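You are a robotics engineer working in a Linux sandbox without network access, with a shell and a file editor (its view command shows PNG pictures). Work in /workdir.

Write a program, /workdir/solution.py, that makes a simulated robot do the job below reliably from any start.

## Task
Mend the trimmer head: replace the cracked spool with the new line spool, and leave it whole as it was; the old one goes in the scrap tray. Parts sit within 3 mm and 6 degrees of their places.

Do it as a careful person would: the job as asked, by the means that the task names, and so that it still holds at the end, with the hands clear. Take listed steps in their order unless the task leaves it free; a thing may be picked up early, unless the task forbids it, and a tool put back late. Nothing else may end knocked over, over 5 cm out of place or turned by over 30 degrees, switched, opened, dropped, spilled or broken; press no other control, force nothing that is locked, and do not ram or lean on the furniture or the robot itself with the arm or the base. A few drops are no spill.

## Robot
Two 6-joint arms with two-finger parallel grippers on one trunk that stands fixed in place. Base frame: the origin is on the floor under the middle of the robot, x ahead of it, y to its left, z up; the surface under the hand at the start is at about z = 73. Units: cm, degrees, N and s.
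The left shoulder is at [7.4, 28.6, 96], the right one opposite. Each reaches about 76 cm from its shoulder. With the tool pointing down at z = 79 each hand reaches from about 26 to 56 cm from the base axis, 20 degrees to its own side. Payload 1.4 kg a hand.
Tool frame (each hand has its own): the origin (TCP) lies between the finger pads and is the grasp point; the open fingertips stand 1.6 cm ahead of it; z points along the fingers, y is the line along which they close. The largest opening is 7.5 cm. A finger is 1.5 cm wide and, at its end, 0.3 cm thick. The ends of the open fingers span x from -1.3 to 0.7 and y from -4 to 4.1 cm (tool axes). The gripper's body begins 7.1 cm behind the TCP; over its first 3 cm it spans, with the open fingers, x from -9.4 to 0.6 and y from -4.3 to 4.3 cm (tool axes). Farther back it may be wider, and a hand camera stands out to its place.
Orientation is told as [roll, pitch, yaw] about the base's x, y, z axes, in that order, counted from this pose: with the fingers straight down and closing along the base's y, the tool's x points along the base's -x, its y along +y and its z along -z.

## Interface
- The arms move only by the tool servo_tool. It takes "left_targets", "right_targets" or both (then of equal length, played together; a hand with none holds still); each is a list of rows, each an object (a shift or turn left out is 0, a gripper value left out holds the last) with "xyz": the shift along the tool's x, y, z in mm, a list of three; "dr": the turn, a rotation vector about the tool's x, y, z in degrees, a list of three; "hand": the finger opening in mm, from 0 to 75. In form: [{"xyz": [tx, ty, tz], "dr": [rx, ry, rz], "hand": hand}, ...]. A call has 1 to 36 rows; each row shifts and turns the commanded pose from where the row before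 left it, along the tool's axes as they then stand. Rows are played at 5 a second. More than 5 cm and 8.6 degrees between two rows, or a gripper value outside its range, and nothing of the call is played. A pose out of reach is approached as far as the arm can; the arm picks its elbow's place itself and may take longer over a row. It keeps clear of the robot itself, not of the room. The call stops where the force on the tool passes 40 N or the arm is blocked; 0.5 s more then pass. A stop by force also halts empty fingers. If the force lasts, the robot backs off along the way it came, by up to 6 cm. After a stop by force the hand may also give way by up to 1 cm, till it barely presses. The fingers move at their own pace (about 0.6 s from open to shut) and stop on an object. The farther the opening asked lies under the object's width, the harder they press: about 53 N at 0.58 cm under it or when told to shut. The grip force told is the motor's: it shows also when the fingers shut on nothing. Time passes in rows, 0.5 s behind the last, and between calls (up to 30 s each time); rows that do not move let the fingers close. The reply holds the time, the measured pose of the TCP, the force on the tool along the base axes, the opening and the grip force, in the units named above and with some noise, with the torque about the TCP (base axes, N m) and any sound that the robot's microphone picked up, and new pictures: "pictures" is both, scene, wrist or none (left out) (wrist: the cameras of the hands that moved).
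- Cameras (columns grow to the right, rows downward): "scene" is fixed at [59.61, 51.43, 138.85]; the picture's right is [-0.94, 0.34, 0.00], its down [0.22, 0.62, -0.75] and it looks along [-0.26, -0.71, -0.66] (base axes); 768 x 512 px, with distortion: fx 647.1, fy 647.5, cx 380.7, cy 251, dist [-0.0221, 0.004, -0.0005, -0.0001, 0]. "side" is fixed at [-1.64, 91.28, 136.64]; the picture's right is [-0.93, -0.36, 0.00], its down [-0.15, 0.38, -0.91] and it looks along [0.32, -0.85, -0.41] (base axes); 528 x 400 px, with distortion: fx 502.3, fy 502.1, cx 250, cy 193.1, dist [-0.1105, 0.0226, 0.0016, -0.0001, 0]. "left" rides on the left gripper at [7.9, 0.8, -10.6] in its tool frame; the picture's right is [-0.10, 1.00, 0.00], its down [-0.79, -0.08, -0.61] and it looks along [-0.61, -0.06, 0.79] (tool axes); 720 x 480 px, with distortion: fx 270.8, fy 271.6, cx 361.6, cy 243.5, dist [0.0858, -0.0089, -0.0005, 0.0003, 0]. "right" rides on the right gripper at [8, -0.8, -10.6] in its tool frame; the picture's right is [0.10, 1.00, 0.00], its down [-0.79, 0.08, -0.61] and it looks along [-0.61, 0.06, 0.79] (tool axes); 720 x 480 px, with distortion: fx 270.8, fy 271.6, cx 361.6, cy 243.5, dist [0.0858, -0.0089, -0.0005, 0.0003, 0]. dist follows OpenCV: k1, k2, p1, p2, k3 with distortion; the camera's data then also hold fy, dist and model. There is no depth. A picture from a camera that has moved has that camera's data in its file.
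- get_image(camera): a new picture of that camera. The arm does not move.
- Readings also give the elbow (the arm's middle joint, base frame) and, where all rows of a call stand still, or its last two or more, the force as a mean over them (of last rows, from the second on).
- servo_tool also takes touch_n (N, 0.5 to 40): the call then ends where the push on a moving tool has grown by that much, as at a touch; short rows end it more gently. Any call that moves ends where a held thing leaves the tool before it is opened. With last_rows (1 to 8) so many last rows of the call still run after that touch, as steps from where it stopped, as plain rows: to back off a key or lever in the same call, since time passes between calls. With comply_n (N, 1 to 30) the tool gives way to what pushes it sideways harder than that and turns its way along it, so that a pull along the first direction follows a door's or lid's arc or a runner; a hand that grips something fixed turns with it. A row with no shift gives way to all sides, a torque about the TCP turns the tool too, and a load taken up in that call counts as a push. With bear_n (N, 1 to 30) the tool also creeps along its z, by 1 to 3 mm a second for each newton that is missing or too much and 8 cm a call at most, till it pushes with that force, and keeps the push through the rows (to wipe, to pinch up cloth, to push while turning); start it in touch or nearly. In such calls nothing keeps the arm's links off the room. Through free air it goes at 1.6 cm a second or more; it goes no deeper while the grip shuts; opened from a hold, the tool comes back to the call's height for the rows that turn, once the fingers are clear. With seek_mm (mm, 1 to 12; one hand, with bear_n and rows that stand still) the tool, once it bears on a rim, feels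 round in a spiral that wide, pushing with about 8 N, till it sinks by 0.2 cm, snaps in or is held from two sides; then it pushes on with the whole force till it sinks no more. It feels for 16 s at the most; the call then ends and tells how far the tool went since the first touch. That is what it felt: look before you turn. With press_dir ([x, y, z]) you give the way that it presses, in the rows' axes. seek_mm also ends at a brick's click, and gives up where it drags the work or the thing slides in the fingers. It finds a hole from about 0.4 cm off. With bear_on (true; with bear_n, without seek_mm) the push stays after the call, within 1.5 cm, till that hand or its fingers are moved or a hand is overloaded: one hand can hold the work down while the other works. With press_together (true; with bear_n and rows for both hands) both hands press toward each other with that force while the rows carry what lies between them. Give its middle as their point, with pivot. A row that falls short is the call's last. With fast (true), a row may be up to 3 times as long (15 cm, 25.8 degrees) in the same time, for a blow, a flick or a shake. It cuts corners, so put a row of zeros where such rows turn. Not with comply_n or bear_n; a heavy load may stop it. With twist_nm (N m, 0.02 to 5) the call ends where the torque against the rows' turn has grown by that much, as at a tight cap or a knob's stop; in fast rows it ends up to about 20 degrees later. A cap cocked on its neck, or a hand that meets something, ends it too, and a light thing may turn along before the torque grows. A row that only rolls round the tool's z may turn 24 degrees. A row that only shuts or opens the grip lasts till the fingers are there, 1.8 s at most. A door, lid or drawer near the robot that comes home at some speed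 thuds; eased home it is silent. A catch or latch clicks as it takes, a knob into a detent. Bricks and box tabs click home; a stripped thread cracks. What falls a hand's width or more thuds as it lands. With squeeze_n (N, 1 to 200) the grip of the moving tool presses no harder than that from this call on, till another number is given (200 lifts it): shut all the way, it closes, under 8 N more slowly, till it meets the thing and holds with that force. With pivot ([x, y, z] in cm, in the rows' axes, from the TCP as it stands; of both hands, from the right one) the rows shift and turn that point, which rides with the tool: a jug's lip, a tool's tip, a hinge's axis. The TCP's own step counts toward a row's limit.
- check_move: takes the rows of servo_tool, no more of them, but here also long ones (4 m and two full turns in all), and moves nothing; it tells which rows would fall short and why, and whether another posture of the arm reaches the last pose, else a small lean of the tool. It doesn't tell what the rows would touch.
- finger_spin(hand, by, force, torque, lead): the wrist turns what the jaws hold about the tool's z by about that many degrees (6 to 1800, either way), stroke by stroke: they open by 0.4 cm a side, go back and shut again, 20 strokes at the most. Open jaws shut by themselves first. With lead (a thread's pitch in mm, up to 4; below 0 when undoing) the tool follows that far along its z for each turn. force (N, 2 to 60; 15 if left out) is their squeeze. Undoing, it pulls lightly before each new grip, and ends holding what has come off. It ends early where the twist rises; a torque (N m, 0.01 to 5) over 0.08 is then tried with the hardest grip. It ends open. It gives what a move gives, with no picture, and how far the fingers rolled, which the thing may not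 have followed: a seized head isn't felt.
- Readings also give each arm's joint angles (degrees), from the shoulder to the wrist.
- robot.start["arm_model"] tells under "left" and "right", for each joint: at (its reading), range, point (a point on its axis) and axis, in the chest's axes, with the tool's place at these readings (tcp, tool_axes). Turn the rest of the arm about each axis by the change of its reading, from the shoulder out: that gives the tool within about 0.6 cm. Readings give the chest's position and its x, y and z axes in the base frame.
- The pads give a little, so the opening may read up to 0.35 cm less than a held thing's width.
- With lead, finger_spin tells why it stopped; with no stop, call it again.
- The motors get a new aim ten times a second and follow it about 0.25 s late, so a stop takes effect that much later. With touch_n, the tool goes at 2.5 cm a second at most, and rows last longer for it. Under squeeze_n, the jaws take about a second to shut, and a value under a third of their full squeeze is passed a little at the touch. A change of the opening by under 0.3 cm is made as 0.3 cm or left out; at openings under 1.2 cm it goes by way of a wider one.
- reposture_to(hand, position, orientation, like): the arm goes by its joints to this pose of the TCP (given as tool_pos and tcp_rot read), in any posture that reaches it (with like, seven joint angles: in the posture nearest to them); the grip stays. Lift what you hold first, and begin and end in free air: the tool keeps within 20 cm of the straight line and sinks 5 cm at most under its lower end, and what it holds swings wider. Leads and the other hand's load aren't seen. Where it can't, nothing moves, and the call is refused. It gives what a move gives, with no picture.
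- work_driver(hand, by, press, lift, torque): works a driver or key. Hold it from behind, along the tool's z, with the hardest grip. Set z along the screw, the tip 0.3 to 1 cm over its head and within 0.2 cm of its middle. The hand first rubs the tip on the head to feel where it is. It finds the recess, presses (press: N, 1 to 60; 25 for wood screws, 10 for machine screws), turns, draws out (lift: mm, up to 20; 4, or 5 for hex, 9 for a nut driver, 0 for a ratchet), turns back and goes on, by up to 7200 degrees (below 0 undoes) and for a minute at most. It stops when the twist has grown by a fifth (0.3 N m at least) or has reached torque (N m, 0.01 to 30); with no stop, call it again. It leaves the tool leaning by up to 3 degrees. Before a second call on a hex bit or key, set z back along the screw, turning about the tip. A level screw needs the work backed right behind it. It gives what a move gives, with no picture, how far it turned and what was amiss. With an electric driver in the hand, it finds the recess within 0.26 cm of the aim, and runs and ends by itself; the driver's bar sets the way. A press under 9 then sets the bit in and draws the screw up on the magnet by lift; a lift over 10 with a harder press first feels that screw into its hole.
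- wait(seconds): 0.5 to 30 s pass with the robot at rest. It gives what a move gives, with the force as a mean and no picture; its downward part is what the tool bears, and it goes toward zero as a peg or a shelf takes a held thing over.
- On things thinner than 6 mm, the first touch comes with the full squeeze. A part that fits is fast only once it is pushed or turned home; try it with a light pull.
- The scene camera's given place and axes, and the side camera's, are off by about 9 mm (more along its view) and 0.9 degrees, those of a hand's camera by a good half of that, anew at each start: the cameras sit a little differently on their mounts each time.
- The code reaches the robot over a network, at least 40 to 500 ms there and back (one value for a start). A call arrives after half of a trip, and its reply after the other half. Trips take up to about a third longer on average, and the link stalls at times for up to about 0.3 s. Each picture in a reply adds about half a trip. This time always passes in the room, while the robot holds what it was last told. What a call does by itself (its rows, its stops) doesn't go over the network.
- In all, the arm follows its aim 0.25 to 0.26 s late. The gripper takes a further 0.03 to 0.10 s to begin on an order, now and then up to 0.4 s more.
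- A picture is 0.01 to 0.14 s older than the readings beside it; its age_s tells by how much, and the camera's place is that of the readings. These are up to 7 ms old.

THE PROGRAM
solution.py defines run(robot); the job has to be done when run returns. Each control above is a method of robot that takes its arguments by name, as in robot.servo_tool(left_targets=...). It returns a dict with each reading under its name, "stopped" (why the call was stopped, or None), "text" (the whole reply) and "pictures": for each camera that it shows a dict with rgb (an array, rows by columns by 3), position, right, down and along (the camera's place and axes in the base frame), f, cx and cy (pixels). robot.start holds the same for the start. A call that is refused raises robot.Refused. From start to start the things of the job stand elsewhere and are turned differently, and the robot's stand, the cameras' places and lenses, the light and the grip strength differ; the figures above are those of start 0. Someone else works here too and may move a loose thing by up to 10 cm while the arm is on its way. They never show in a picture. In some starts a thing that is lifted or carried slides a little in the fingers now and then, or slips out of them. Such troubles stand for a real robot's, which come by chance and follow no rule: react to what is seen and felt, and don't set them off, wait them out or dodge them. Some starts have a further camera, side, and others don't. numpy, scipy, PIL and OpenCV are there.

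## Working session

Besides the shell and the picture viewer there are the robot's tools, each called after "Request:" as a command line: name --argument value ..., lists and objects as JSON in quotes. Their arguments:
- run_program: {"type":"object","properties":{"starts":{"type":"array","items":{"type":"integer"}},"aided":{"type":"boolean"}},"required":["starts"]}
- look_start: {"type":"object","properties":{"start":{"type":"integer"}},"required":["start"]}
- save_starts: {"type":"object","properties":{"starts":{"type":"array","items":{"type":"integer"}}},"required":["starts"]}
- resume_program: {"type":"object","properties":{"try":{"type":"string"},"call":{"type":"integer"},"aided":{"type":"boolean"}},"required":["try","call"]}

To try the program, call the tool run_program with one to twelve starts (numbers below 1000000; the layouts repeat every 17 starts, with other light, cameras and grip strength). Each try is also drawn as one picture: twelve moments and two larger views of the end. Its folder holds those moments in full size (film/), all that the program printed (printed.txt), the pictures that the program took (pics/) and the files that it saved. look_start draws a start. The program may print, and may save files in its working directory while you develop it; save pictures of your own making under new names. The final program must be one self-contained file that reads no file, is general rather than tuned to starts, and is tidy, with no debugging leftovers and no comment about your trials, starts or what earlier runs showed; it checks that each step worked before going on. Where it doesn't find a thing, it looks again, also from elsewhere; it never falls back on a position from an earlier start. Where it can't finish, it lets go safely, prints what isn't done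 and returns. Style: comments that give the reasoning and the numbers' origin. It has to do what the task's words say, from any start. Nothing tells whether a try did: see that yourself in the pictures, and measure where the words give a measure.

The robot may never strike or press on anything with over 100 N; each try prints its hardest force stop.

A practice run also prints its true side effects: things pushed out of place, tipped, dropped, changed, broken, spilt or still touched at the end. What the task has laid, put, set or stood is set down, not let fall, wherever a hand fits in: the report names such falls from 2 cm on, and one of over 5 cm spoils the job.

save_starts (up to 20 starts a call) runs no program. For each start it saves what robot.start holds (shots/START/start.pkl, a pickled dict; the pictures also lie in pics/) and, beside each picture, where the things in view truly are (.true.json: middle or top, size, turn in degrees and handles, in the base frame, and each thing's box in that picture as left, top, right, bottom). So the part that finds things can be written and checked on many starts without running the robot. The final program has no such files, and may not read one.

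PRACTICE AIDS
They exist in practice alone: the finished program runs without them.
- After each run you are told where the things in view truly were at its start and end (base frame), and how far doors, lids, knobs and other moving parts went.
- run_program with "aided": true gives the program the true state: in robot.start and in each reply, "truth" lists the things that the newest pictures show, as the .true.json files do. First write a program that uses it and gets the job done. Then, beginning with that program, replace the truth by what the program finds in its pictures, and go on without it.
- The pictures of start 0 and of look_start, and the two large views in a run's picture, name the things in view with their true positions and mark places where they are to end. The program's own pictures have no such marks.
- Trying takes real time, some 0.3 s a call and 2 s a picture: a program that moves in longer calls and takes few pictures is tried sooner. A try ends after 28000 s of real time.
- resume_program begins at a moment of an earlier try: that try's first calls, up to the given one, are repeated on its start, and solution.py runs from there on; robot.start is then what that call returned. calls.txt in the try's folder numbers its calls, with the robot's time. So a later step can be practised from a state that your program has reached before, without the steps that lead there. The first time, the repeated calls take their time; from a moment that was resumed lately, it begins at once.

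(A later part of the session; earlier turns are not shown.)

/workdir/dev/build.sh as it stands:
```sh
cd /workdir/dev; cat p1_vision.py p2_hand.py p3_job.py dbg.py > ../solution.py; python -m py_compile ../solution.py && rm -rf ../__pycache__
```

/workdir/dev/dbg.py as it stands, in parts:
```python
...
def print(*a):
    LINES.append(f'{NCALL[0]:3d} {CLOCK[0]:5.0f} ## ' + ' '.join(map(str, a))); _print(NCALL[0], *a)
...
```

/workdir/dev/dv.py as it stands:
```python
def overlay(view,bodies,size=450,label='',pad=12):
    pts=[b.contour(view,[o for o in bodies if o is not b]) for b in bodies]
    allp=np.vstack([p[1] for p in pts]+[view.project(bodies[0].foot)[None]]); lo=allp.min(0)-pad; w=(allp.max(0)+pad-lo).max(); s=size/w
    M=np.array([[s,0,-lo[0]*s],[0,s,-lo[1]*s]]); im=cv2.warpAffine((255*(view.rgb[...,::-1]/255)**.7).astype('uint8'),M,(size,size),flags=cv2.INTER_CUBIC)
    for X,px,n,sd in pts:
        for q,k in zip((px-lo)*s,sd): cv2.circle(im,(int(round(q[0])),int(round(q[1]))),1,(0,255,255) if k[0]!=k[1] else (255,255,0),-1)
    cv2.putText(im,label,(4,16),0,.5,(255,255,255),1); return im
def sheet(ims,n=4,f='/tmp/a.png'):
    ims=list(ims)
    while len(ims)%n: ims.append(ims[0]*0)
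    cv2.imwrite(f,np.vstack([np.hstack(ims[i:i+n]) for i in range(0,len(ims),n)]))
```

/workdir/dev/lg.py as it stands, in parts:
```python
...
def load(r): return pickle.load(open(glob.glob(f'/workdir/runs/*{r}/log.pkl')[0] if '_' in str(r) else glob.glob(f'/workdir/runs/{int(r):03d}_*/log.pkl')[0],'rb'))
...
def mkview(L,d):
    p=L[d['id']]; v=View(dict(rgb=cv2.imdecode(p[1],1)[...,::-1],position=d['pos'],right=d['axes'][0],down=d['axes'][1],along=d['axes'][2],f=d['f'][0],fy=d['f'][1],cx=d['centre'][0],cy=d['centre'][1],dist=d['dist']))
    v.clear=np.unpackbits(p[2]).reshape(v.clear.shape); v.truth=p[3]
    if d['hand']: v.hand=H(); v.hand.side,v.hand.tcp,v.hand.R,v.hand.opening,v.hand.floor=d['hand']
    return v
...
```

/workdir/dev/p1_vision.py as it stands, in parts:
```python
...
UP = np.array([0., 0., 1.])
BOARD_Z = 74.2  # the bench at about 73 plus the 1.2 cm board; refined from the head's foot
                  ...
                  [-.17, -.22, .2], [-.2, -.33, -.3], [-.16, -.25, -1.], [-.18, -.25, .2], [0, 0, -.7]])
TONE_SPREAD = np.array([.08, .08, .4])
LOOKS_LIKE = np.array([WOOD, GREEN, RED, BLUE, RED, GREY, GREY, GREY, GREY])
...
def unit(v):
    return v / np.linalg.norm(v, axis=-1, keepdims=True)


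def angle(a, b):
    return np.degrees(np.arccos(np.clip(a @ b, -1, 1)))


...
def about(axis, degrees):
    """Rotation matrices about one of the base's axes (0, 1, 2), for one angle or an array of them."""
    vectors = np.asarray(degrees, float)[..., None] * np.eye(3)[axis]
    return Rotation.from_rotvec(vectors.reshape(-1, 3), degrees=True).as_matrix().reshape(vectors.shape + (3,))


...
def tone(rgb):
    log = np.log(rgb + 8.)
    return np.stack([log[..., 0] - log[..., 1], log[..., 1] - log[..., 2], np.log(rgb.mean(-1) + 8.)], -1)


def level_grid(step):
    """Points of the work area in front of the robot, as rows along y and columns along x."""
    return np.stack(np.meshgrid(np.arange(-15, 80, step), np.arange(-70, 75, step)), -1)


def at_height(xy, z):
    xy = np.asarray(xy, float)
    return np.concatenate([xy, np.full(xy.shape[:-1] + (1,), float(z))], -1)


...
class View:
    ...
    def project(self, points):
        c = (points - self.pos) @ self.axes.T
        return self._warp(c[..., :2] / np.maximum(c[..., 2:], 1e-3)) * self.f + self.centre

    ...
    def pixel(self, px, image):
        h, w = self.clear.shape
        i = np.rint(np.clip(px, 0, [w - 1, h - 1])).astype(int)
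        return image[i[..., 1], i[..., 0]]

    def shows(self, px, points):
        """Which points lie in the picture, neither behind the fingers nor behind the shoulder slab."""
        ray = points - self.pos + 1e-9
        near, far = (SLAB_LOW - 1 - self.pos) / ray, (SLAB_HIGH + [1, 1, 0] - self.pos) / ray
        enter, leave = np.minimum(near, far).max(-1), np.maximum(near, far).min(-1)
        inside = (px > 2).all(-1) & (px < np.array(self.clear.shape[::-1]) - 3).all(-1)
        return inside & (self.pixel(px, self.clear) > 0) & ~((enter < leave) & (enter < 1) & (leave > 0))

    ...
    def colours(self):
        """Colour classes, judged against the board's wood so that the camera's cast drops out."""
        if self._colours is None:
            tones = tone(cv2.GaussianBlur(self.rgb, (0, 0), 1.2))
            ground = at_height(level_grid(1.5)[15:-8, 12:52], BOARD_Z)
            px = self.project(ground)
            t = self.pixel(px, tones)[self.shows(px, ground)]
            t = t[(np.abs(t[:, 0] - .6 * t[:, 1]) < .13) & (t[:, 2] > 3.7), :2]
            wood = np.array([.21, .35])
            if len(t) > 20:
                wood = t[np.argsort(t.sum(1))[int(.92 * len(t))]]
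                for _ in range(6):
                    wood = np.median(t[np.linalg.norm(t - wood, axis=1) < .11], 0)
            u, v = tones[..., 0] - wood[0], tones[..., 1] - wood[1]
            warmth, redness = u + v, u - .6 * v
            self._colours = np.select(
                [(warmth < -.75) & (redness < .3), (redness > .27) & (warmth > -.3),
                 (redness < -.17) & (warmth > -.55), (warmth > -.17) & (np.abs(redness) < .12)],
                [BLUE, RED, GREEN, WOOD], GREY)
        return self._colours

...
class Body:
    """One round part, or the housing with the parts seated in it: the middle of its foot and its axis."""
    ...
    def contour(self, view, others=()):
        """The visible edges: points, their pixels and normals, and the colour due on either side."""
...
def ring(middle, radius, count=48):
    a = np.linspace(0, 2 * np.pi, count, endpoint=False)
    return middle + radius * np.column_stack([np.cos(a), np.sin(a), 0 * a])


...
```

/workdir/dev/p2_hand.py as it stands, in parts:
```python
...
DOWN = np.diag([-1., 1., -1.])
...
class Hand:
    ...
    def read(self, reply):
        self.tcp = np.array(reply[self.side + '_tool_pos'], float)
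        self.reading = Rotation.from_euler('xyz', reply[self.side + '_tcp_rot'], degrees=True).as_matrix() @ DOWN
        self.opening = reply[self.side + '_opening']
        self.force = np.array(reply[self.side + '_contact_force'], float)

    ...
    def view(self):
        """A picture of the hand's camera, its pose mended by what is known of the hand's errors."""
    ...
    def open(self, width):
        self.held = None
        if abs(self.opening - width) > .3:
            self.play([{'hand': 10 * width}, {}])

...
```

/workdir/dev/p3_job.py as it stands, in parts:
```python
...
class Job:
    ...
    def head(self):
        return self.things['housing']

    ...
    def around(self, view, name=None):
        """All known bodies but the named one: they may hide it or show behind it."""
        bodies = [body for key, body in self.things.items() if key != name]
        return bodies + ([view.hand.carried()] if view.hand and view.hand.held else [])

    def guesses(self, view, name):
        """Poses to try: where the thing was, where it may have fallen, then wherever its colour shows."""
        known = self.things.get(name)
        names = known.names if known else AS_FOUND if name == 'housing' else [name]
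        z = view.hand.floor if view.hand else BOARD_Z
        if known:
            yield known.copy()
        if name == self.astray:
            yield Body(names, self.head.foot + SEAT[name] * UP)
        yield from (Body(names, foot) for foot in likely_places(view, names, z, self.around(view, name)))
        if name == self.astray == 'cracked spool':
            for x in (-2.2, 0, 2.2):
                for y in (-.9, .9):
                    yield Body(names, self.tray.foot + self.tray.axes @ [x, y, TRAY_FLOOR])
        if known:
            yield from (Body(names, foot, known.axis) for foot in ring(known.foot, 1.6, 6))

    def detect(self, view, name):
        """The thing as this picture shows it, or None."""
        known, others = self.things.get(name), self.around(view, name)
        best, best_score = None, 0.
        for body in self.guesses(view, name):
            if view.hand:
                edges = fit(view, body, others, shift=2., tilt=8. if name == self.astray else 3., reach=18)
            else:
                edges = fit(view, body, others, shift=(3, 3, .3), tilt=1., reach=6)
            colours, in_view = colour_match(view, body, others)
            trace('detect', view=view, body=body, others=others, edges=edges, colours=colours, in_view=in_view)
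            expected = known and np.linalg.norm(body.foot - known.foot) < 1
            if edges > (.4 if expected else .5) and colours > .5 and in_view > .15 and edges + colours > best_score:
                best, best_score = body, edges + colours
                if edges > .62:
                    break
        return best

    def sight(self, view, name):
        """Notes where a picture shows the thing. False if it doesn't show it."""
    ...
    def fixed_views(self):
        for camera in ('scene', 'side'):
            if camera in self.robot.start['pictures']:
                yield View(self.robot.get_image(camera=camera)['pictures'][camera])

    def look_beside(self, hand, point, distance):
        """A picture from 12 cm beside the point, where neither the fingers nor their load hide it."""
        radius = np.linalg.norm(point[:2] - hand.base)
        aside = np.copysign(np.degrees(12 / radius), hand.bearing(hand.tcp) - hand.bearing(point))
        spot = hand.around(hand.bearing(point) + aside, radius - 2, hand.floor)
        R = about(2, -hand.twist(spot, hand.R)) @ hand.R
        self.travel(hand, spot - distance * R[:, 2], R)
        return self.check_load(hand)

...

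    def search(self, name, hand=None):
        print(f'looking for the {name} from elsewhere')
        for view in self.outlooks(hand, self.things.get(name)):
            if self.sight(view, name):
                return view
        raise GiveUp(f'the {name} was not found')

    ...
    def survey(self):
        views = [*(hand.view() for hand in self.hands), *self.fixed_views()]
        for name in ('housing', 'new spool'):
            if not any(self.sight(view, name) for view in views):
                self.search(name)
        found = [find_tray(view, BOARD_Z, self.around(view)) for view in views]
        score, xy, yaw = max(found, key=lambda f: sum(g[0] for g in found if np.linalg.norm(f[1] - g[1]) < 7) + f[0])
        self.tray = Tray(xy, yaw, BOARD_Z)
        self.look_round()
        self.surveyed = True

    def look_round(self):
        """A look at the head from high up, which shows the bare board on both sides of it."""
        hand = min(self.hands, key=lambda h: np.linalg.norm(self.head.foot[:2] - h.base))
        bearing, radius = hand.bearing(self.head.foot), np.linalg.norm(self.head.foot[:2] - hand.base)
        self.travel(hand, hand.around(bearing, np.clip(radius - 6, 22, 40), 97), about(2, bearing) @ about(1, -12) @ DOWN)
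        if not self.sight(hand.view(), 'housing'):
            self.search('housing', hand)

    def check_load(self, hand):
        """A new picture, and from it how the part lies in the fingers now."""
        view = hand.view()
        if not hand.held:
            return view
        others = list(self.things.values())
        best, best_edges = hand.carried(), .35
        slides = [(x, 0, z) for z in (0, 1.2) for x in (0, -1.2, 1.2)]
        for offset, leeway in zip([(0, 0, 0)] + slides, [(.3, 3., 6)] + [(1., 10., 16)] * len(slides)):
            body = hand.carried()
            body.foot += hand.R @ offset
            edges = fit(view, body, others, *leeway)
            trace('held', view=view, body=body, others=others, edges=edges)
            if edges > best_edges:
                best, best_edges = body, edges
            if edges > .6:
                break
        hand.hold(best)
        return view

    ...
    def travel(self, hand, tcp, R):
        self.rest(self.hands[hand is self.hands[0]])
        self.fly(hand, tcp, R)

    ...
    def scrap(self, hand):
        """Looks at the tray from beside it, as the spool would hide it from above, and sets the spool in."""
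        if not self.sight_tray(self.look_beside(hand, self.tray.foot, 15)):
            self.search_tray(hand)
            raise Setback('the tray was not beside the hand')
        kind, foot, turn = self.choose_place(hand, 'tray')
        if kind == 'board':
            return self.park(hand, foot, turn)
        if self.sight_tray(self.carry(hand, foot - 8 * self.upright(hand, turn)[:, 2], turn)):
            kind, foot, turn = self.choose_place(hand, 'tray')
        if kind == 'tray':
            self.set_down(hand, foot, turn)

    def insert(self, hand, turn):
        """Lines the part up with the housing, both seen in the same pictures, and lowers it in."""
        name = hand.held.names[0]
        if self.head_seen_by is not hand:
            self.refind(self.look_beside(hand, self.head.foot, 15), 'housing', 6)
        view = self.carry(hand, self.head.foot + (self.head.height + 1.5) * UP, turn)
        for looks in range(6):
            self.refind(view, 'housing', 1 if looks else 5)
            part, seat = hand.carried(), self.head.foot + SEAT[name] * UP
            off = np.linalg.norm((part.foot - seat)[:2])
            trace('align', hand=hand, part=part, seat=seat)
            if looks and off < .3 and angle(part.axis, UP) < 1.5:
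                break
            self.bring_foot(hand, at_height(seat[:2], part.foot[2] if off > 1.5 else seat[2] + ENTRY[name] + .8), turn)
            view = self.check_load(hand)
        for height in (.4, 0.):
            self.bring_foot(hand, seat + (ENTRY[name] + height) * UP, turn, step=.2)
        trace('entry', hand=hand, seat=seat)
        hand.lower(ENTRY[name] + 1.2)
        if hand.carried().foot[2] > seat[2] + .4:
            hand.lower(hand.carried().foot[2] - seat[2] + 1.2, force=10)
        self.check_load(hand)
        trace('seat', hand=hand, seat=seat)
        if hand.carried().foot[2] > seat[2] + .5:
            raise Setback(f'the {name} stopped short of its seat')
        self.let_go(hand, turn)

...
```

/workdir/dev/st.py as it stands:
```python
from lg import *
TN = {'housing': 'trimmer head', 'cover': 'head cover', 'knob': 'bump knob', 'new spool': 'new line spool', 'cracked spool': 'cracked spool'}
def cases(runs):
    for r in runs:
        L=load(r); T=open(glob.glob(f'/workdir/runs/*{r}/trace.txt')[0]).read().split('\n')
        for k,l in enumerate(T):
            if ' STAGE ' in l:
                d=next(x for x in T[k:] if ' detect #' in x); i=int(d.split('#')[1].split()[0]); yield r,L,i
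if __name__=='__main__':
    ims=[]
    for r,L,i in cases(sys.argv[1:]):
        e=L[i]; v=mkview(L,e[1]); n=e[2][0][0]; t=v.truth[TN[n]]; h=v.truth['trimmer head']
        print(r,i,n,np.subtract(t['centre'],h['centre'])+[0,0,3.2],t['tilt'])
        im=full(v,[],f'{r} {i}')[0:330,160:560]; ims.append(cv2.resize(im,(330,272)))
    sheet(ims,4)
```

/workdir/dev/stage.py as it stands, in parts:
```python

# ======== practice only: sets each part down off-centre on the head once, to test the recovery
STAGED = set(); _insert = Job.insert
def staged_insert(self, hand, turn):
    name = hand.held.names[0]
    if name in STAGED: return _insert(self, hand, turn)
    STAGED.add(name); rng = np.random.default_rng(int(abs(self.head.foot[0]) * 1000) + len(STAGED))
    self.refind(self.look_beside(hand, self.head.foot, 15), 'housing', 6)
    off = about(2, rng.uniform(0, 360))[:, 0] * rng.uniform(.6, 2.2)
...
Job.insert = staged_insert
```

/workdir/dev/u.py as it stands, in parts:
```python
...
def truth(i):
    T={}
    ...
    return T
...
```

View /tmp/a.png

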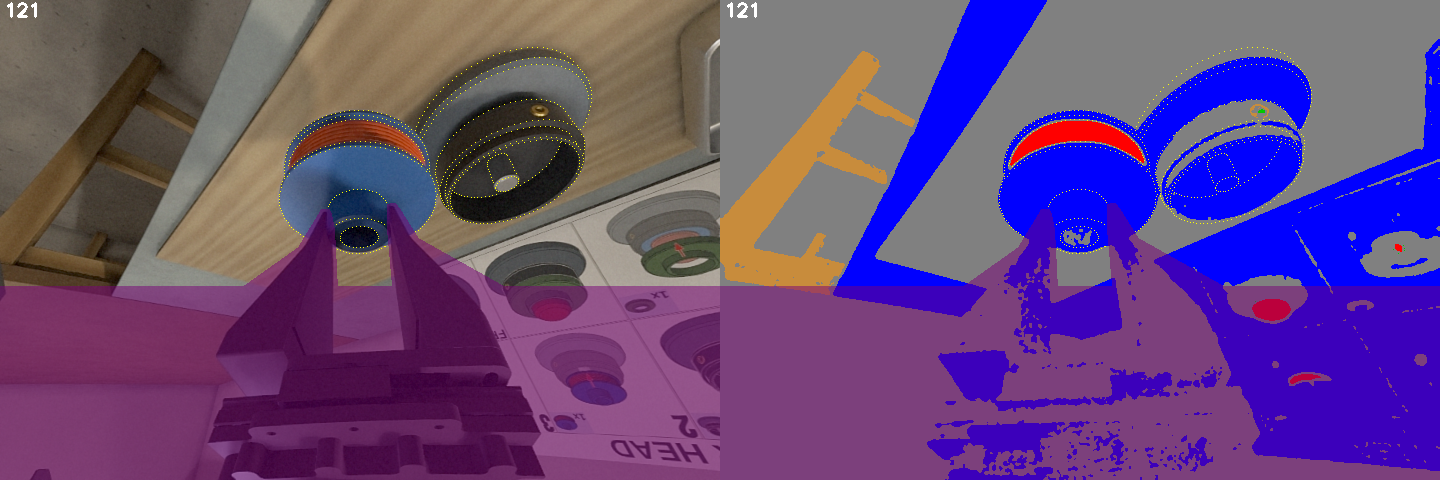

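```bash
cd /workdir/dev && cat > wd.py <<'EOF'
from lg import *
from multiprocessing import Pool
def job(d):
    L=pickle.load(open(d+'/log.pkl','rb')); out=[]; seen=set()
    for i,e in enumerate(L):
        if e[0] in('detect','held','tray') and e[1]['id'] not in seen:
            seen.add(e[1]['id']); v=mkview(L,e[1]); b=v.truth.get('trimmer head board')
            if not b: continue
            tones=tone(cv2.GaussianBlur(v.rgb,(0,0),1.2))
            g=at_height(level_grid(1.5),BOARD_Z); px=v.project(g); sh=v.shows(px,g); t=v.pixel(px,tones)
            q=np.abs((g-b['centre'])@about(2,b['yaw']))[...,:2]; on=(q<np.array(b['size'][:2])/2-2).all(-1)
            ok=sh&on&(np.abs(t[...,0]-.6*t[...,1])<.13)&(t[...,0]+t[...,1]>.2)
            if ok.sum()<20: continue
            area=np.linalg.norm(g-v.pos,axis=-1)
            out.append(dict(run=d.split('/')[-1],i=i,cam=v.hand.side if v.hand else str(v.rgb.shape[0]),true=np.median(t[ok],0),t=t[sh].astype('f2'),xy=g[sh][:,:2].astype('f2'),dist=area[sh].astype('f2'),box=np.pad(np.ones((g.shape[0]-23,40),bool),((15,8),(12,g.shape[1]-52)))[sh]))
    return out
R=sum(Pool(2).map(job,sorted(glob.glob('/workdir/runs/01[4-8]_*'))),[])
pickle.dump(R,open('/tmp/wd.pkl','wb')); print(len(R))
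EOF
python wd.py && python - <<'EOF'
import pickle,numpy as np,collections
np.set_printoptions(precision=2,suppress=True,linewidth=170)
R=pickle.load(open('/tmp/wd.pkl','rb'))
T=np.array([r['true'] for r in R]); print('true board tone percentiles',np.percentile(T,[0,1,50,99,100],axis=0).T, 'warmth',np.percentile(T[:,:2].sum(1),[0,1,50,99,100]))
G=collections.defaultdict(list)
for r in R: G[r['run'],r['cam']].append(r['true'][:2])
print('spread within a camera',np.percentile([np.linalg.norm(g-np.median(g,0),axis=1).max() for g in map(np.array,G.values())],[50,90,100]))
def old(r):
    t=r['t'][r['box']].astype(float); t=t[(np.abs(t[:,0]-.6*t[:,1])<.13)&(t[:,2]>3.7),:2]; w=np.array([.21,.35])
    if len(t)>20:
        w=t[np.argsort(t.sum(1))[int(.92*len(t))]]
        for _ in range(6): w=np.median(t[np.linalg.norm(t-w,axis=1)<.11],0)
    return w
e=np.array([np.linalg.norm(old(r)-r['true'][:2]) for r in R]); print('old',np.percentile(e,[50,95,99]),(e>.1).sum(),[(R[i]['run'],R[i]['i'],R[i]['cam'],round(float(e[i]),2)) for i in np.argsort(-e)[:6]])
EOF
```

```text
1957
true board tone percentiles [[0.1  0.13 0.2  0.31 0.32]
 [0.19 0.27 0.35 0.43 0.47]
 [4.09 4.23 4.55 4.88 5.  ]] warmth [0.34 0.41 0.55 0.73 0.76]
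spread within a camera [0.03 0.07 0.19]
old [0.   0.02 0.07] 14 [('018_start35', 120, 'left', 0.27), ('017_start17', 84, 'right', 0.22), ('017_start17', 100, 'right', 0.21), ('017_start17', 71, 'right', 0.19), ('014_start5', 138, '512', 0.18), ('014_start5', 90, '512', 0.18)]
```

```bash
cd /workdir/dev && python - <<'EOF'
import pickle,numpy as np
np.set_printoptions(precision=2,suppress=True,linewidth=170)
R=pickle.load(open('/tmp/wd.pkl','rb'))
def est(r,sig,rad,mid,near=99):
    t=r['t'][r['box']&((r['dist']<near)|(r['cam'][0] not in 'lr'))].astype(float); t=t[(t[:,2]>3.7),:2]
    w=np.array(mid)
    if len(t)>20:
        s=t[::max(1,len(t)//300)]
        dens=(np.linalg.norm(s[:,None]-s,axis=-1)<rad).sum(1)*np.exp(-(np.linalg.norm(s-w,axis=1)/sig)**2)
        w=s[dens.argmax()]
        for _ in range(3): w=np.median(t[np.linalg.norm(t-w,axis=1)<.07],0)
    return w
for p in [(.1,.05,(.21,.36)),(.14,.05,(.21,.36)),(.2,.05,(.21,.36)),(.14,.05,(.23,.39)),(.17,.05,(.25,.42)),(.14,.07,(.23,.39))]:
    e=np.array([np.linalg.norm(est(r,*p)-r['true'][:2]) for r in R]); print(p,np.percentile(e,[50,95,99]),(e>.1).sum(),[(R[i]['run'][1:],R[i]['i'],R[i]['cam'],round(float(e[i]),2)) for i in np.argsort(-e)[:3]])
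EOF
```

```text
(0.1, 0.05, (0.21, 0.36)) [0.01 0.03 0.07] 13 [('17_start17', 84, 'right', 0.22), ('17_start17', 100, 'right', 0.21), ('17_start17', 71, 'right', 0.19)]
(0.14, 0.05, (0.21, 0.36)) [0.01 0.03 0.08] 17 [('17_start17', 84, 'right', 0.22), ('17_start17', 100, 'right', 0.21), ('18_start40', 389, 'left', 0.2)]
(0.2, 0.05, (0.21, 0.36)) [0.01 0.03 0.15] 26 [('18_start40', 721, 'left', 0.33), ('18_start40', 389, 'left', 0.33), ('18_start40', 503, 'left', 0.33)]
(0.14, 0.05, (0.23, 0.39)) [0.01 0.03 0.07] 13 [('17_start17', 84, 'right', 0.22), ('17_start17', 100, 'right', 0.21), ('17_start17', 71, 'right', 0.19)]
(0.17, 0.05, (0.25, 0.42)) [0.01 0.03 0.07] 13 [('17_start17', 84, 'right', 0.22), ('17_start17', 100, 'right', 0.21), ('17_start17', 71, 'right', 0.19)]
(0.14, 0.07, (0.23, 0.39)) [0.01 0.03 0.07] 13 [('17_start17', 84, 'right', 0.22), ('17_start17', 100, 'right', 0.21), ('17_start17', 71, 'right', 0.19)]
```

```bash
cd /workdir/dev && python - <<'EOF'
import pickle,numpy as np
np.set_printoptions(precision=2,suppress=True,linewidth=170)
R=pickle.load(open('/tmp/wd.pkl','rb'))
import collections
G=collections.defaultdict(list)
for r in R: G[r['run'],r['cam']].append(r['true'][:2])
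ref={k:np.median(g,0) for k,g in G.items()}
def est(r,sig,rad,mid):
    t=r['t'][r['box']].astype(float); t=t[(t[:,2]>3.7),:2]
    w=np.array(mid)
    if len(t)>20:
        s=t[::max(1,len(t)//300)]
        dens=(np.linalg.norm(s[:,None]-s,axis=-1)<rad).sum(1)*np.exp(-(np.linalg.norm(s-w,axis=1)/sig)**2)
        w=s[dens.argmax()]
        for _ in range(3): w=np.median(t[np.linalg.norm(t-w,axis=1)<.07],0)
    return w
for p in [(.1,.05,(.22,.38)),(.12,.05,(.23,.39)),(.14,.05,(.23,.39))]:
    W=[est(r,*p) for r in R]
    e=np.array([np.linalg.norm(w-ref[r['run'],r['cam']]) for w,r in zip(W,R)]); print(p,np.percentile(e,[50,95,99]),(e>.1).sum())
    for i in np.argsort(-e)[:5]: print('  ',R[i]['run'][1:],R[i]['i'],R[i]['cam'],W[i],ref[R[i]['run'],R[i]['cam']],R[i]['true'])
EOF
```

```text
(0.1, 0.05, (0.22, 0.38)) [0.01 0.04 0.05] 0
   16_start13 1 left [0.25 0.42] [0.22 0.34] [0.24 0.38 4.55]
   17_start27 193 left [0.27 0.47] [0.23 0.4 ] [0.26 0.47 4.64]
   17_start28 201 left [0.22 0.38] [0.18 0.31] [0.19 0.33 4.3 ]
   16_start20 116 left [0.16 0.24] [0.2 0.3] [0.16 0.23 4.74]
   17_start27 203 left [0.27 0.47] [0.23 0.4 ] [0.27 0.46 4.54]
(0.12, 0.05, (0.23, 0.39)) [0.01 0.04 0.05] 0
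   16_start13 1 left [0.25 0.42] [0.22 0.34] [0.24 0.38 4.55]
   17_start27 193 left [0.27 0.47] [0.23 0.4 ] [0.26 0.47 4.64]
   17_start28 201 left [0.22 0.38] [0.18 0.31] [0.19 0.33 4.3 ]
   16_start20 116 left [0.16 0.24] [0.2 0.3] [0.16 0.23 4.74]
   17_start27 203 left [0.27 0.47] [0.23 0.4 ] [0.27 0.46 4.54]
(0.14, 0.05, (0.23, 0.39)) [0.01 0.04 0.05] 0
   16_start13 1 left [0.25 0.42] [0.22 0.34] [0.24 0.38 4.55]
   17_start27 193 left [0.27 0.47] [0.23 0.4 ] [0.26 0.47 4.64]
   17_start28 201 left [0.22 0.38] [0.18 0.31] [0.19 0.33 4.3 ]
   16_start20 116 left [0.16 0.24] [0.2 0.3] [0.16 0.23 4.74]
   17_start27 203 left [0.27 0.47] [0.23 0.4 ] [0.27 0.46 4.54]
```

```bash
cd /workdir/dev && python - <<'EOF'
s=open('p1_vision.py').read()
def rep(a,b,cnt=1):
    global s
    assert s.count(a)>=1,a
    s=s.replace(a,b,cnt)
a=s.index("            t = t[(np.abs(t[:, 0] - .6")
b=s.index("            u, v = tones")
s=s[:a]+'''            t = np.vstack([t[t[:, 2] > 3.7, :2], BOARD_TONE])
            some = t[::len(t) // 300 + 1]
            crowd = (np.linalg.norm(some[:, None] - some, axis=-1) < .05).sum(1)
            wood = some[(crowd * np.exp(-(np.linalg.norm(some - BOARD_TONE, axis=1) / .12) ** 2)).argmax()]
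            wood = np.median(t[np.linalg.norm(t - wood, axis=1) < .07], 0)
'''+s[b:]
rep("TONE_SPREAD =","BOARD_TONE = np.array([.23, .39])\nTONE_SPREAD =")
open('p1_vision.py','w').write(s)

s=open('p3_job.py').read()
a=s.index("    def look_beside(")
b=s.index("    def search(self")
s=s[:a]+'''    def look_at(self, hand, point, height=15, aside=12):
        """A picture from short of the point and beside it, so that neither fingers nor load hide it."""
        radius = np.linalg.norm(point[:2] - hand.base)
        bearing = hand.bearing(point)
        bearing += np.copysign(np.degrees(aside / radius), hand.bearing(hand.tcp) - bearing)
        tcp = hand.around(bearing, np.clip(radius - 6, 20, 58 - .6 * height), hand.floor + height)
        self.travel(hand, tcp, about(2, bearing) @ about(1, -15) @ DOWN)
        return self.check_load(hand)

    def outlooks(self, hand, thing):
        """Pictures from ever more places, for a thing that is not where it was thought to be."""
        if hand:
            yield self.look_at(hand, thing.foot, 19)
        yield from self.fixed_views()
        for hand in [h for h in self.hands if h.held] or self.hands:
            for bearing in np.sign(hand.base[1]) * np.array([-50, -20, 10, 40]):
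                yield self.look_at(hand, hand.around(bearing, 38, hand.floor), 23, aside=0)
        yield from self.fixed_views()

'''+s[b:]
s=s.replace("self.look_beside(hand, self.tray.foot, 15)","self.look_at(hand, self.tray.foot)").replace("self.look_beside(hand, self.head.foot, 15)","self.look_at(hand, self.head.foot)")
a=s.index("        self.look_round()\n")
b=s.index("    def check_load")
s=s[:a]+'''        # A look at the head from high up shows the bare board on both sides of it.
        hand = min(self.hands, key=lambda h: np.linalg.norm(self.head.foot[:2] - h.base))
        if not self.sight(self.look_at(hand, self.head.foot, 23, aside=0), 'housing'):
            self.search('housing', hand)
        self.surveyed = True

'''+s[b:]
rep("""        if name == self.astray == 'cracked spool':
""","""        if name == self.astray and view.hand:
            for way in ring(0, 1, 8):
                axis = unit(UP + (0 if 'spool' in name else .5) * way)
                yield Body(names, self.head.foot + 8.5 * UP + 1.4 * way - axis * known.height / 2, axis)
        if name == self.astray == 'cracked spool':
""")
open('p3_job.py','w').write(s)
EOF
sed -i 's/self.look_beside(hand, self.head.foot, 15)/self.look_at(hand, self.head.foot)/' stage.py; sh build.sh
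cat > t10.py <<'EOF'
from st import *
exec(open('p2_hand.py').read()); exec(open('p3_job.py').read())
LOGS=[]
def trace(tag,**k): LOGS.append((round(k['edges'],2),round(k['colours'],2)))
ims=[]
for r,L,i in cases(sys.argv[1:]):
    e=L[i]; v=mkview(L,e[1]); v.hand.held=None; n=e[2][0][0]; t=v.truth[TN[n]]; h=v.truth['trimmer head']
    J=Job.__new__(Job); J.things={o[0][0]:Body(*o) for o in e[3]}; J.astray=n
    J.things[n]=Body([n],at_height(np.subtract(t['centre'],h['centre'])[:2]+J.head.foot[:2],J.head.foot[2])); LOGS.clear()
    b=J.detect(v,n); print(r,i,n,np.subtract(t['centre'],h['centre'])+[0,0,3.2],t['tilt'],'->',b and (b.foot+b.axis*b.height/2-J.head.foot,round(angle(b.axis,UP))),len(LOGS),*[f'{a}/{c}' for a,c in sorted(LOGS)[-3:]])
EOF
python t10.py 18_start35 18_start36 18_start38 18_start40
```

```text
18_start35 185 knob [-1.2  0.7  8.6] 26 -> (array([-0.27, -0.03,  8.34]), 5) 2 0.0/0.0 0.68/0.99
18_start35 271 cover [-1.2  1.4  8.6] 34 -> (array([-0.88,  1.26,  8.8 ]), 34) 9 0.4/0.88 0.44/0.92 0.89/0.96
18_start36 132 new spool [ 1.2 -1.5  8.4] 8 -> (array([ 0.94, -1.07,  8.83]), 7) 6 0.32/0.94 0.36/0.95 0.9/0.95
18_start36 305 knob [1.4 0.8 8.6] 26 -> (array([1.15, 1.38, 8.8 ]), 26) 6 0.4/1.0 0.4/1.0 0.89/1.0
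18_start36 494 cover [0.9 1.2 8.7] 30 -> (array([0.79, 1.69, 8.67]), 29) 7 0.43/0.89 0.45/0.97 0.89/0.96
18_start38 136 new spool [-0.4  0.5  8.2] 5 -> (array([-1.05,  0.16,  8.58]), 5) 2 0.0/0.0 0.8/0.94
18_start38 205 knob [-1.5  0.2  8.6] 26 -> (array([-1.87,  0.3 ,  8.48]), 28) 6 0.32/0.88 0.41/1.0 0.7/0.99
18_start40 134 new spool [ 0.7 -0.6  8.3] 7 -> (array([ 0.2 , -1.22,  8.53]), 7) 6 0.45/0.89 0.61/0.92 0.87/0.91
18_start40 212 knob [1.3 1.8 8.6] 26 -> (array([0.88, 1.11, 8.74]), 26) 7 0.35/1.0 0.52/0.98 0.92/1.0
18_start40 307 cover [ 0.2 -1.   8.8] 26 -> (array([ 0.1 , -0.14,  8.62]), 26) 12 0.3/0.9 0.39/0.91 0.96/0.96
```

```bash
cd /workdir/dev && python - <<'EOF'
s=open('p3_job.py').read()
def rep(a,b,cnt=1):
    global s
    assert s.count(a)>=1,a
    s=s.replace(a,b,cnt)
rep("best, best_score = None, 0.","best, best_edges = None, 0.")
rep("""            if edges > (.4 if expected else .5) and colours > .5 and in_view > .15 and edges + colours > best_score:
                best, best_score = body, edges + colours
                if edges > .62:
                    break
""","""            if edges > max(best_edges, .4 if expected else .5) and colours > .5 and in_view > .15:
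                best, best_edges = body, edges
            if best_edges > .75:
                break
""")
open('p3_job.py','w').write(s)
EOF
python t10.py 18_start35 | cut -c1-130; sh build.sh && cat stage.py >> ../solution.py
```

```text
18_start35 185 knob [-1.2  0.7  8.6] 26 -> (array([-0.27, -0.03,  8.34]), 5) 19 0.58/1.0 0.59/0.99 0.68/0.99
18_start35 271 cover [-1.2  1.4  8.6] 34 -> (array([-0.88,  1.26,  8.8 ]), 34) 9 0.4/0.88 0.44/0.92 0.89/0.96
```

Request:
run_program --starts '[35,36,38,40]' --aided true

```text
start 35: the program ran to its end; ended at 341 s after 257 calls; force stops 0; side effects: none; picture: runs/019_start35/film.png
truly, at the start (base frame, cm): trimmer head middle [44.9, 8.3, 77.4], turned -49.0 degrees; new line spool middle [42.5, -7.9, 76.2], turned 105.0 degrees; bump knob middle [44.9, 8.3, 81.8], turned -49.0 degrees; head cover middle [44.9, 8.3, 81.0], turned -49.0 degrees; scrap tray top [52.9, 26.9, 74.6], turned 88.0 degrees; trimmer head board middle [44.8, 5.1, 73.6], turned -92.0 degrees; scrap tray middle [52.9, 26.9, 75.6], turned -92.0 degrees
truly, at the end (base frame, cm): trimmer head middle [44.9, 8.3, 77.4], turned -49.0 degrees; new line spool middle [45.0, 8.3, 79.6], turned 114.0 degrees; bump knob middle [45.0, 8.3, 81.8], turned -50.0 degrees; head cover middle [46.7, 8.5, 82.8], turned -51.0 degrees; cracked spool middle [52.6, 26.8, 76.6], turned -39.0 degrees; scrap tray top [52.9, 26.9, 74.6], turned 88.0 degrees; scrap tray middle [52.9, 26.9, 75.6], turned -92.0 degrees
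97 the new spool slipped from the fingers
144 the knob slipped from the fingers
149 the left hand fell short of its aim
152 the left hand fell short of its aim
197 the cover slipped from the fingers
202 the left hand fell short of its aim
205 the left hand fell short of its aim
208 the left hand fell short of its aim
211 the left hand fell short of its aim
214 the left hand fell short of its aim
217 the left hand fell short of its aim
220 the left hand fell short of its aim
223 the left hand fell short of its aim
226 the left hand fell short of its aim
229 the left hand fell short of its aim
232 the left hand fell short of its aim
235 the left hand fell short of its aim
238 the left hand fell short of its aim
241 the left hand fell short of its aim
244 the left hand fell short of its aim
247 the left hand fell short of its aim
250 the left hand fell short of its aim
253 the left hand fell short of its aim
256 the left hand fell short of its aim
256 Giving up, as the setbacks do not end. Not done: the cover is not fitted; the cover is not known to be fast.

start 36: the program ran to its end; ended at 373 s after 242 calls; force stops 0; side effects: none; picture: runs/019_start36/film.png
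truly, at the start (base frame, cm): trimmer head middle [36.8, -5.1, 77.4], turned -87.0 degrees; new line spool middle [36.4, -28.3, 76.2], turned 142.0 degrees; bump knob middle [36.8, -5.1, 81.8], turned -87.0 degrees; head cover middle [36.8, -5.1, 81.0], turned -87.0 degrees; scrap tray top [47.0, 14.4, 74.6], turned 90.0 degrees; trimmer head board middle [39.5, -7.6, 73.6], turned -90.0 degrees; scrap tray middle [47.0, 14.4, 75.6], turned -90.0 degrees; trimmer head leaflet middle [70.6, -7.2, 86.3], turned -96.0 degrees
truly, at the end (base frame, cm): trimmer head middle [36.8, -5.1, 77.4], turned -87.0 degrees; new line spool middle [36.8, -5.0, 79.6], turned 161.0 degrees; bump knob middle [36.8, -5.1, 81.8], turned -88.0 degrees; head cover middle [36.8, -5.1, 81.0], turned -86.0 degrees; cracked spool middle [47.9, 15.6, 76.6], turned -67.0 degrees; scrap tray top [47.0, 14.4, 74.6], turned 90.0 degrees
100 the new spool slipped from the fingers
150 the knob slipped from the fingers
198 the cover slipped from the fingers

start 38: the program ran to its end; ended at 332 s after 236 calls; force stops 0; side effects: none; picture: runs/019_start38/film.png
truly, at the start (base frame, cm): trimmer head middle [35.9, -2.2, 77.4], turned -109.0 degrees; new line spool middle [35.0, -21.1, 76.2], turned -143.0 degrees; bump knob middle [35.9, -2.2, 81.8], turned -109.0 degrees; head cover middle [35.9, -2.2, 81.0], turned -109.0 degrees; scrap tray top [49.3, 16.7, 74.6], turned 88.0 degrees; trimmer head board middle [41.0, -5.0, 73.6], turned -92.0 degrees; scrap tray middle [49.3, 16.7, 75.6], turned -92.0 degrees; trimmer head leaflet middle [71.5, -1.8, 86.3], turned -89.0 degrees
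truly, at the end (base frame, cm): trimmer head middle [35.9, -2.2, 77.4], turned -109.0 degrees; new line spool middle [35.9, -2.1, 79.6], turned -134.0 degrees; bump knob middle [35.9, -2.2, 81.8], turned -109.0 degrees; head cover middle [39.4, 0.0, 80.9], turned -106.0 degrees; cracked spool middle [50.1, 17.9, 76.6], turned -90.0 degrees; scrap tray top [49.3, 16.7, 74.6], turned 88.0 degrees
101 the new spool slipped from the fingers
150 the knob slipped from the fingers
173 the knob stopped short of its seat
184 the knob stopped short of its seat
195 the knob stopped short of its seat
232 the cover slipped from the fingers
233 looking for the cover from elsewhere
235 Giving up, as no hand reaches the cover and a place for it. Not done: the cover is not fitted; the cover is not known to be fast.

start 40: the program ran to its end; ended at 386 s after 261 calls; force stops 0; side effects: none; picture: runs/019_start40/film.png
truly, at the start (base frame, cm): trimmer head middle [36.3, -6.5, 77.4], turned -91.0 degrees; new line spool middle [49.7, -23.8, 76.2], turned -162.0 degrees; bump knob middle [36.3, -6.5, 81.8], turned -91.0 degrees; head cover middle [36.3, -6.5, 81.0], turned -91.0 degrees; scrap tray top [46.2, 20.7, 74.6], turned 92.0 degrees; trimmer head board middle [39.5, -1.5, 73.6], turned -88.0 degrees; scrap tray middle [46.2, 20.7, 75.6], turned -88.0 degrees; trimmer head leaflet middle [71.8, 2.3, 86.3], turned -87.0 degrees
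truly, at the end (base frame, cm): trimmer head middle [36.3, -6.5, 77.4], turned -91.0 degrees; new line spool middle [36.3, -6.4, 79.6], turned -141.0 degrees; bump knob middle [36.2, -6.4, 81.8], turned -85.0 degrees; head cover middle [36.3, -6.5, 81.0], turned -98.0 degrees; cracked spool middle [46.0, 21.4, 76.6], turned -62.0 degrees; scrap tray top [46.2, 20.7, 74.6], turned 92.0 degrees; scrap tray middle [46.2, 20.7, 75.6], turned -88.0 degrees
102 the new spool slipped from the fingers
149 the knob slipped from the fingers
156 the knob is not where it was
168 the knob slipped from the fingers
216 the cover slipped from the fingers
```

```bash
cd /workdir/dev && grep -E "^(19[89]|20[0-2]) " ../runs/019_start35/trace.txt | grep -v " e 0\.[0-6]" | cut -c1-170; echo; awk '$1>=151 && $1<=175' ../runs/019_start38/trace.txt | grep -v " e 0\.[0-4]" | cut -c1-150; awk '$1>=233' ../runs/019_start38/trace.txt | grep -v " e 0\.[0-4]" | cut -c1-150
```

```text
198   289 detect #360 left cover 1 [46.16  8.03 81.75] tilt 33.61 e 0.99 c 0.96 v 1.0 T[46.7, 8.5] z77.8 t34
198   289 detect #361 left housing 3 [45.05  7.91 74.37] tilt 0.7 e 0.84 c 0.93 v 0.54 T[44.9, 8.3] z74.2 t0
198   289 detect #362 left cover 1 [46.23  8.05 81.75] tilt 32.96 e 1.0 c 0.96 v 1.0 T[46.7, 8.5] z77.8 t34
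198   289 settle off [1.02 0.09 2.  ] tilt 32.96
198   289 grip cover left [ -0. -30. -20.] 13.11
200   292 !! None  ['row 4 (row 4: joint 4 at its end (1 is at the shoulder); short by 2.0 cm and 5.0 degrees)'] [47.86, 10.03, 92.66]
201   292 detect #366 left cover 1 [46.24  8.05 81.56] tilt 32.99 e 0.96 c 0.96 v 1.0 T[46.7, 8.5] z77.8 t34
202   294 !! None  ['row 1 (row 1: joint 4 at its end (1 is at the shoulder); short by 1.2 cm and 2.0 degrees)'] [47.85, 10.05, 92.3]
202   294 ## the left hand fell short of its aim
202   294 grip cover left [ -0. -30. -10.] 12.68

151   222 detect #265 right knob 1 [36.62 -3.38 81.42] tilt 39.72 e 0.61 c 0.99 v 1.0 T[36.2, -3.6] z79.5 t26
151   222 detect #266 right knob 1 [35.86 -3.11 81.79] tilt 22.79 e 0.81 c 0.98 v 1.0 T[36.2, -3.6] z79.5 t26
151   222 detect #267 right housing 2 [35.75 -2.28 74.33] tilt 0.73 e 0.83 c 0.9 v 0.66 T[35.9, -2.2] z74.2 t0
151   222 detect #268 right knob 1 [35.86 -3.03 81.71] tilt 21.94 e 0.84 c 0.99 v 1.0 T[36.2, -3.6] z79.5 t26
151   222 settle off [ 0.15 -0.89  1.57] tilt 21.94
151   222 grip knob right [ 0.  0. 40.] 3.35
154   227 detect #272 right knob 1 [35.96 -3.15 81.61] tilt 24.11 e 0.72 c 0.98 v 1.0 T[36.2, -3.6] z79.5 t26
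154   227 detect #276 right knob 1 [35.97 -3.14 81.59] tilt 24.09 e 0.7 c 0.98 v 1.0 T[36.2, -3.6] z79.5 t26
154   227 detect #277 right knob 1 [35.97 -3.14 81.59] tilt 23.93 e 0.7 c 0.98 v 1.0 T[36.2, -3.6] z79.5 t26
154   227 detect #280 right knob 1 [35.95 -3.16 81.63] tilt 24.27 e 0.72 c 0.98 v 1.0 T[36.2, -3.6] z79.5 t26
154   227 detect #281 right knob 1 [35.96 -3.15 81.61] tilt 24.17 e 0.72 c 0.98 v 1.0 T[36.2, -3.6] z79.5 t26
157   230 detect #285 right knob 1 [35.95 -2.75 81.33] tilt 28.27 e 0.6 c 0.98 v 1.0 T[36.2, -3.6] z79.5 t26
157   230 detect #290 right knob 1 [35.96 -2.75 81.32] tilt 28.01 e 0.6 c 0.98 v 1.0 T[36.2, -3.6] z79.5 t26
157   230 detect #292 right knob 1 [35.96 -2.75 81.29] tilt 25.59 e 0.6 c 0.98 v 1.0 T[36.2, -3.6] z79.5 t26
157   230 detect #293 right knob 1 [35.96 -2.76 81.34] tilt 28.38 e 0.61 c 0.98 v 1.0 T[36.2, -3.6] z79.5 t26
157   230 detect #294 right knob 1 [35.96 -2.76 81.34] tilt 28.46 e 0.62 c 0.98 v 1.0 T[36.2, -3.6] z79.5 t26
159   233 near [-0.05 -0.12  0.92] F [-1.4 -2.   1.2]
161   237 closed knob [35.68 -3.91 83.67] 4.82 F [ 0.  -0.1  2.9]
163   239 held #301 right knob 1 [36.03 -2.47 83.02] tilt 30.74 e 0.71 c  v  T[36.1, -3.4] z81.2 t24
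163   239 place 1.54 housing [35.71 -2.14 80.14] 0
166   242 held #306 right knob 1 [35.79 -1.91 84.56] tilt 1.88 e 0.88 c  v  T[36.3, -1.8] z83.6 t13
166   242 detect #307 right housing 2 [35.46 -2.34 74.18] tilt 0.59 e 0.92 c 0.94 v 0.72 T[35.9, -2.2] z74.2 t0
166   242 align [0.3  0.32 4.58] 2.38 true [0.4 0.4 4.4] 13
168   244 held #310 right knob 1 [35.31 -2.2  83.07] tilt 0.54 e 0.85 c  v  T[35.8, -2.1] z82.1 t14
168   244 detect #311 right housing 2 [35.52 -2.19 74.16] tilt 0.02 e 0.9 c 0.92 v 0.64 T[35.9, -2.2] z74.2 t0
168   244 align [-0.21 -0.01  3.1 ] 0.56 true [-0.1  0.1  3. ] 14
170   247 entry [-0.02 -0.05  2.3 ] 0.22 F [-0.3 -0.9  0.1]
173   251 held #317 right knob 1 [35.56 -2.13 80.7 ] tilt 1.98 e 0.76 c  v  T[36.1, -2.0] z79.8 t13
173   251 seat [0.04 0.06 0.74] 1.98 F [3.5 2.9 0.5]
173   251 ## the knob stopped short of its seat
174   253 place 1.7 housing [35.52 -2.19 79.96] 0
233   323 ## looking for the cover from elsewhere
235   326 detect #432 right cover 1 [76.4   0.99 74.35] tilt 7.13 e 0.53 c 0.93 v 0.41 T[39.4, 0.0] z74.4 t58
235   326 grip cover right [ 0.  0. 30.] 1005.95
235   326 ## Giving up, as no hand reaches the cover and a place for it. Not done: the cover is not fitted; the cover is not known to be fast.
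```

```bash
cd /workdir/dev && python - <<'EOF'
from lg import *
ims=[]
for r,i in (('19_start38',294),('19_start38',310),('18_start40',212)):
    L=load(r); e=L[i]; v=mkview(L,e[1]); b=Body(*e[2])
    if r[1]=='8': c=np.array([360,205])
    else: c=v.project(b.foot+1.8*b.axis).astype(int)
    crop=lambda im: cv2.resize(im[c[1]-75:c[1]+75,c[0]-75:c[0]+75],(450,450),interpolation=cv2.INTER_CUBIC)
    im=crop((255*(v.rgb[...,::-1]/255)**.7).astype('uint8'))
    if r[1]!='8':
        for q in b.contour(v,[Body(*o) for o in e[3]])[1]: cv2.circle(im,tuple(np.rint((q-c+75.5)*3-.5).astype(int).tolist()),1,(0,255,255),-1)
    ims.append(im)
sheet(ims,3)
EOF
```

```text
(no output)
```

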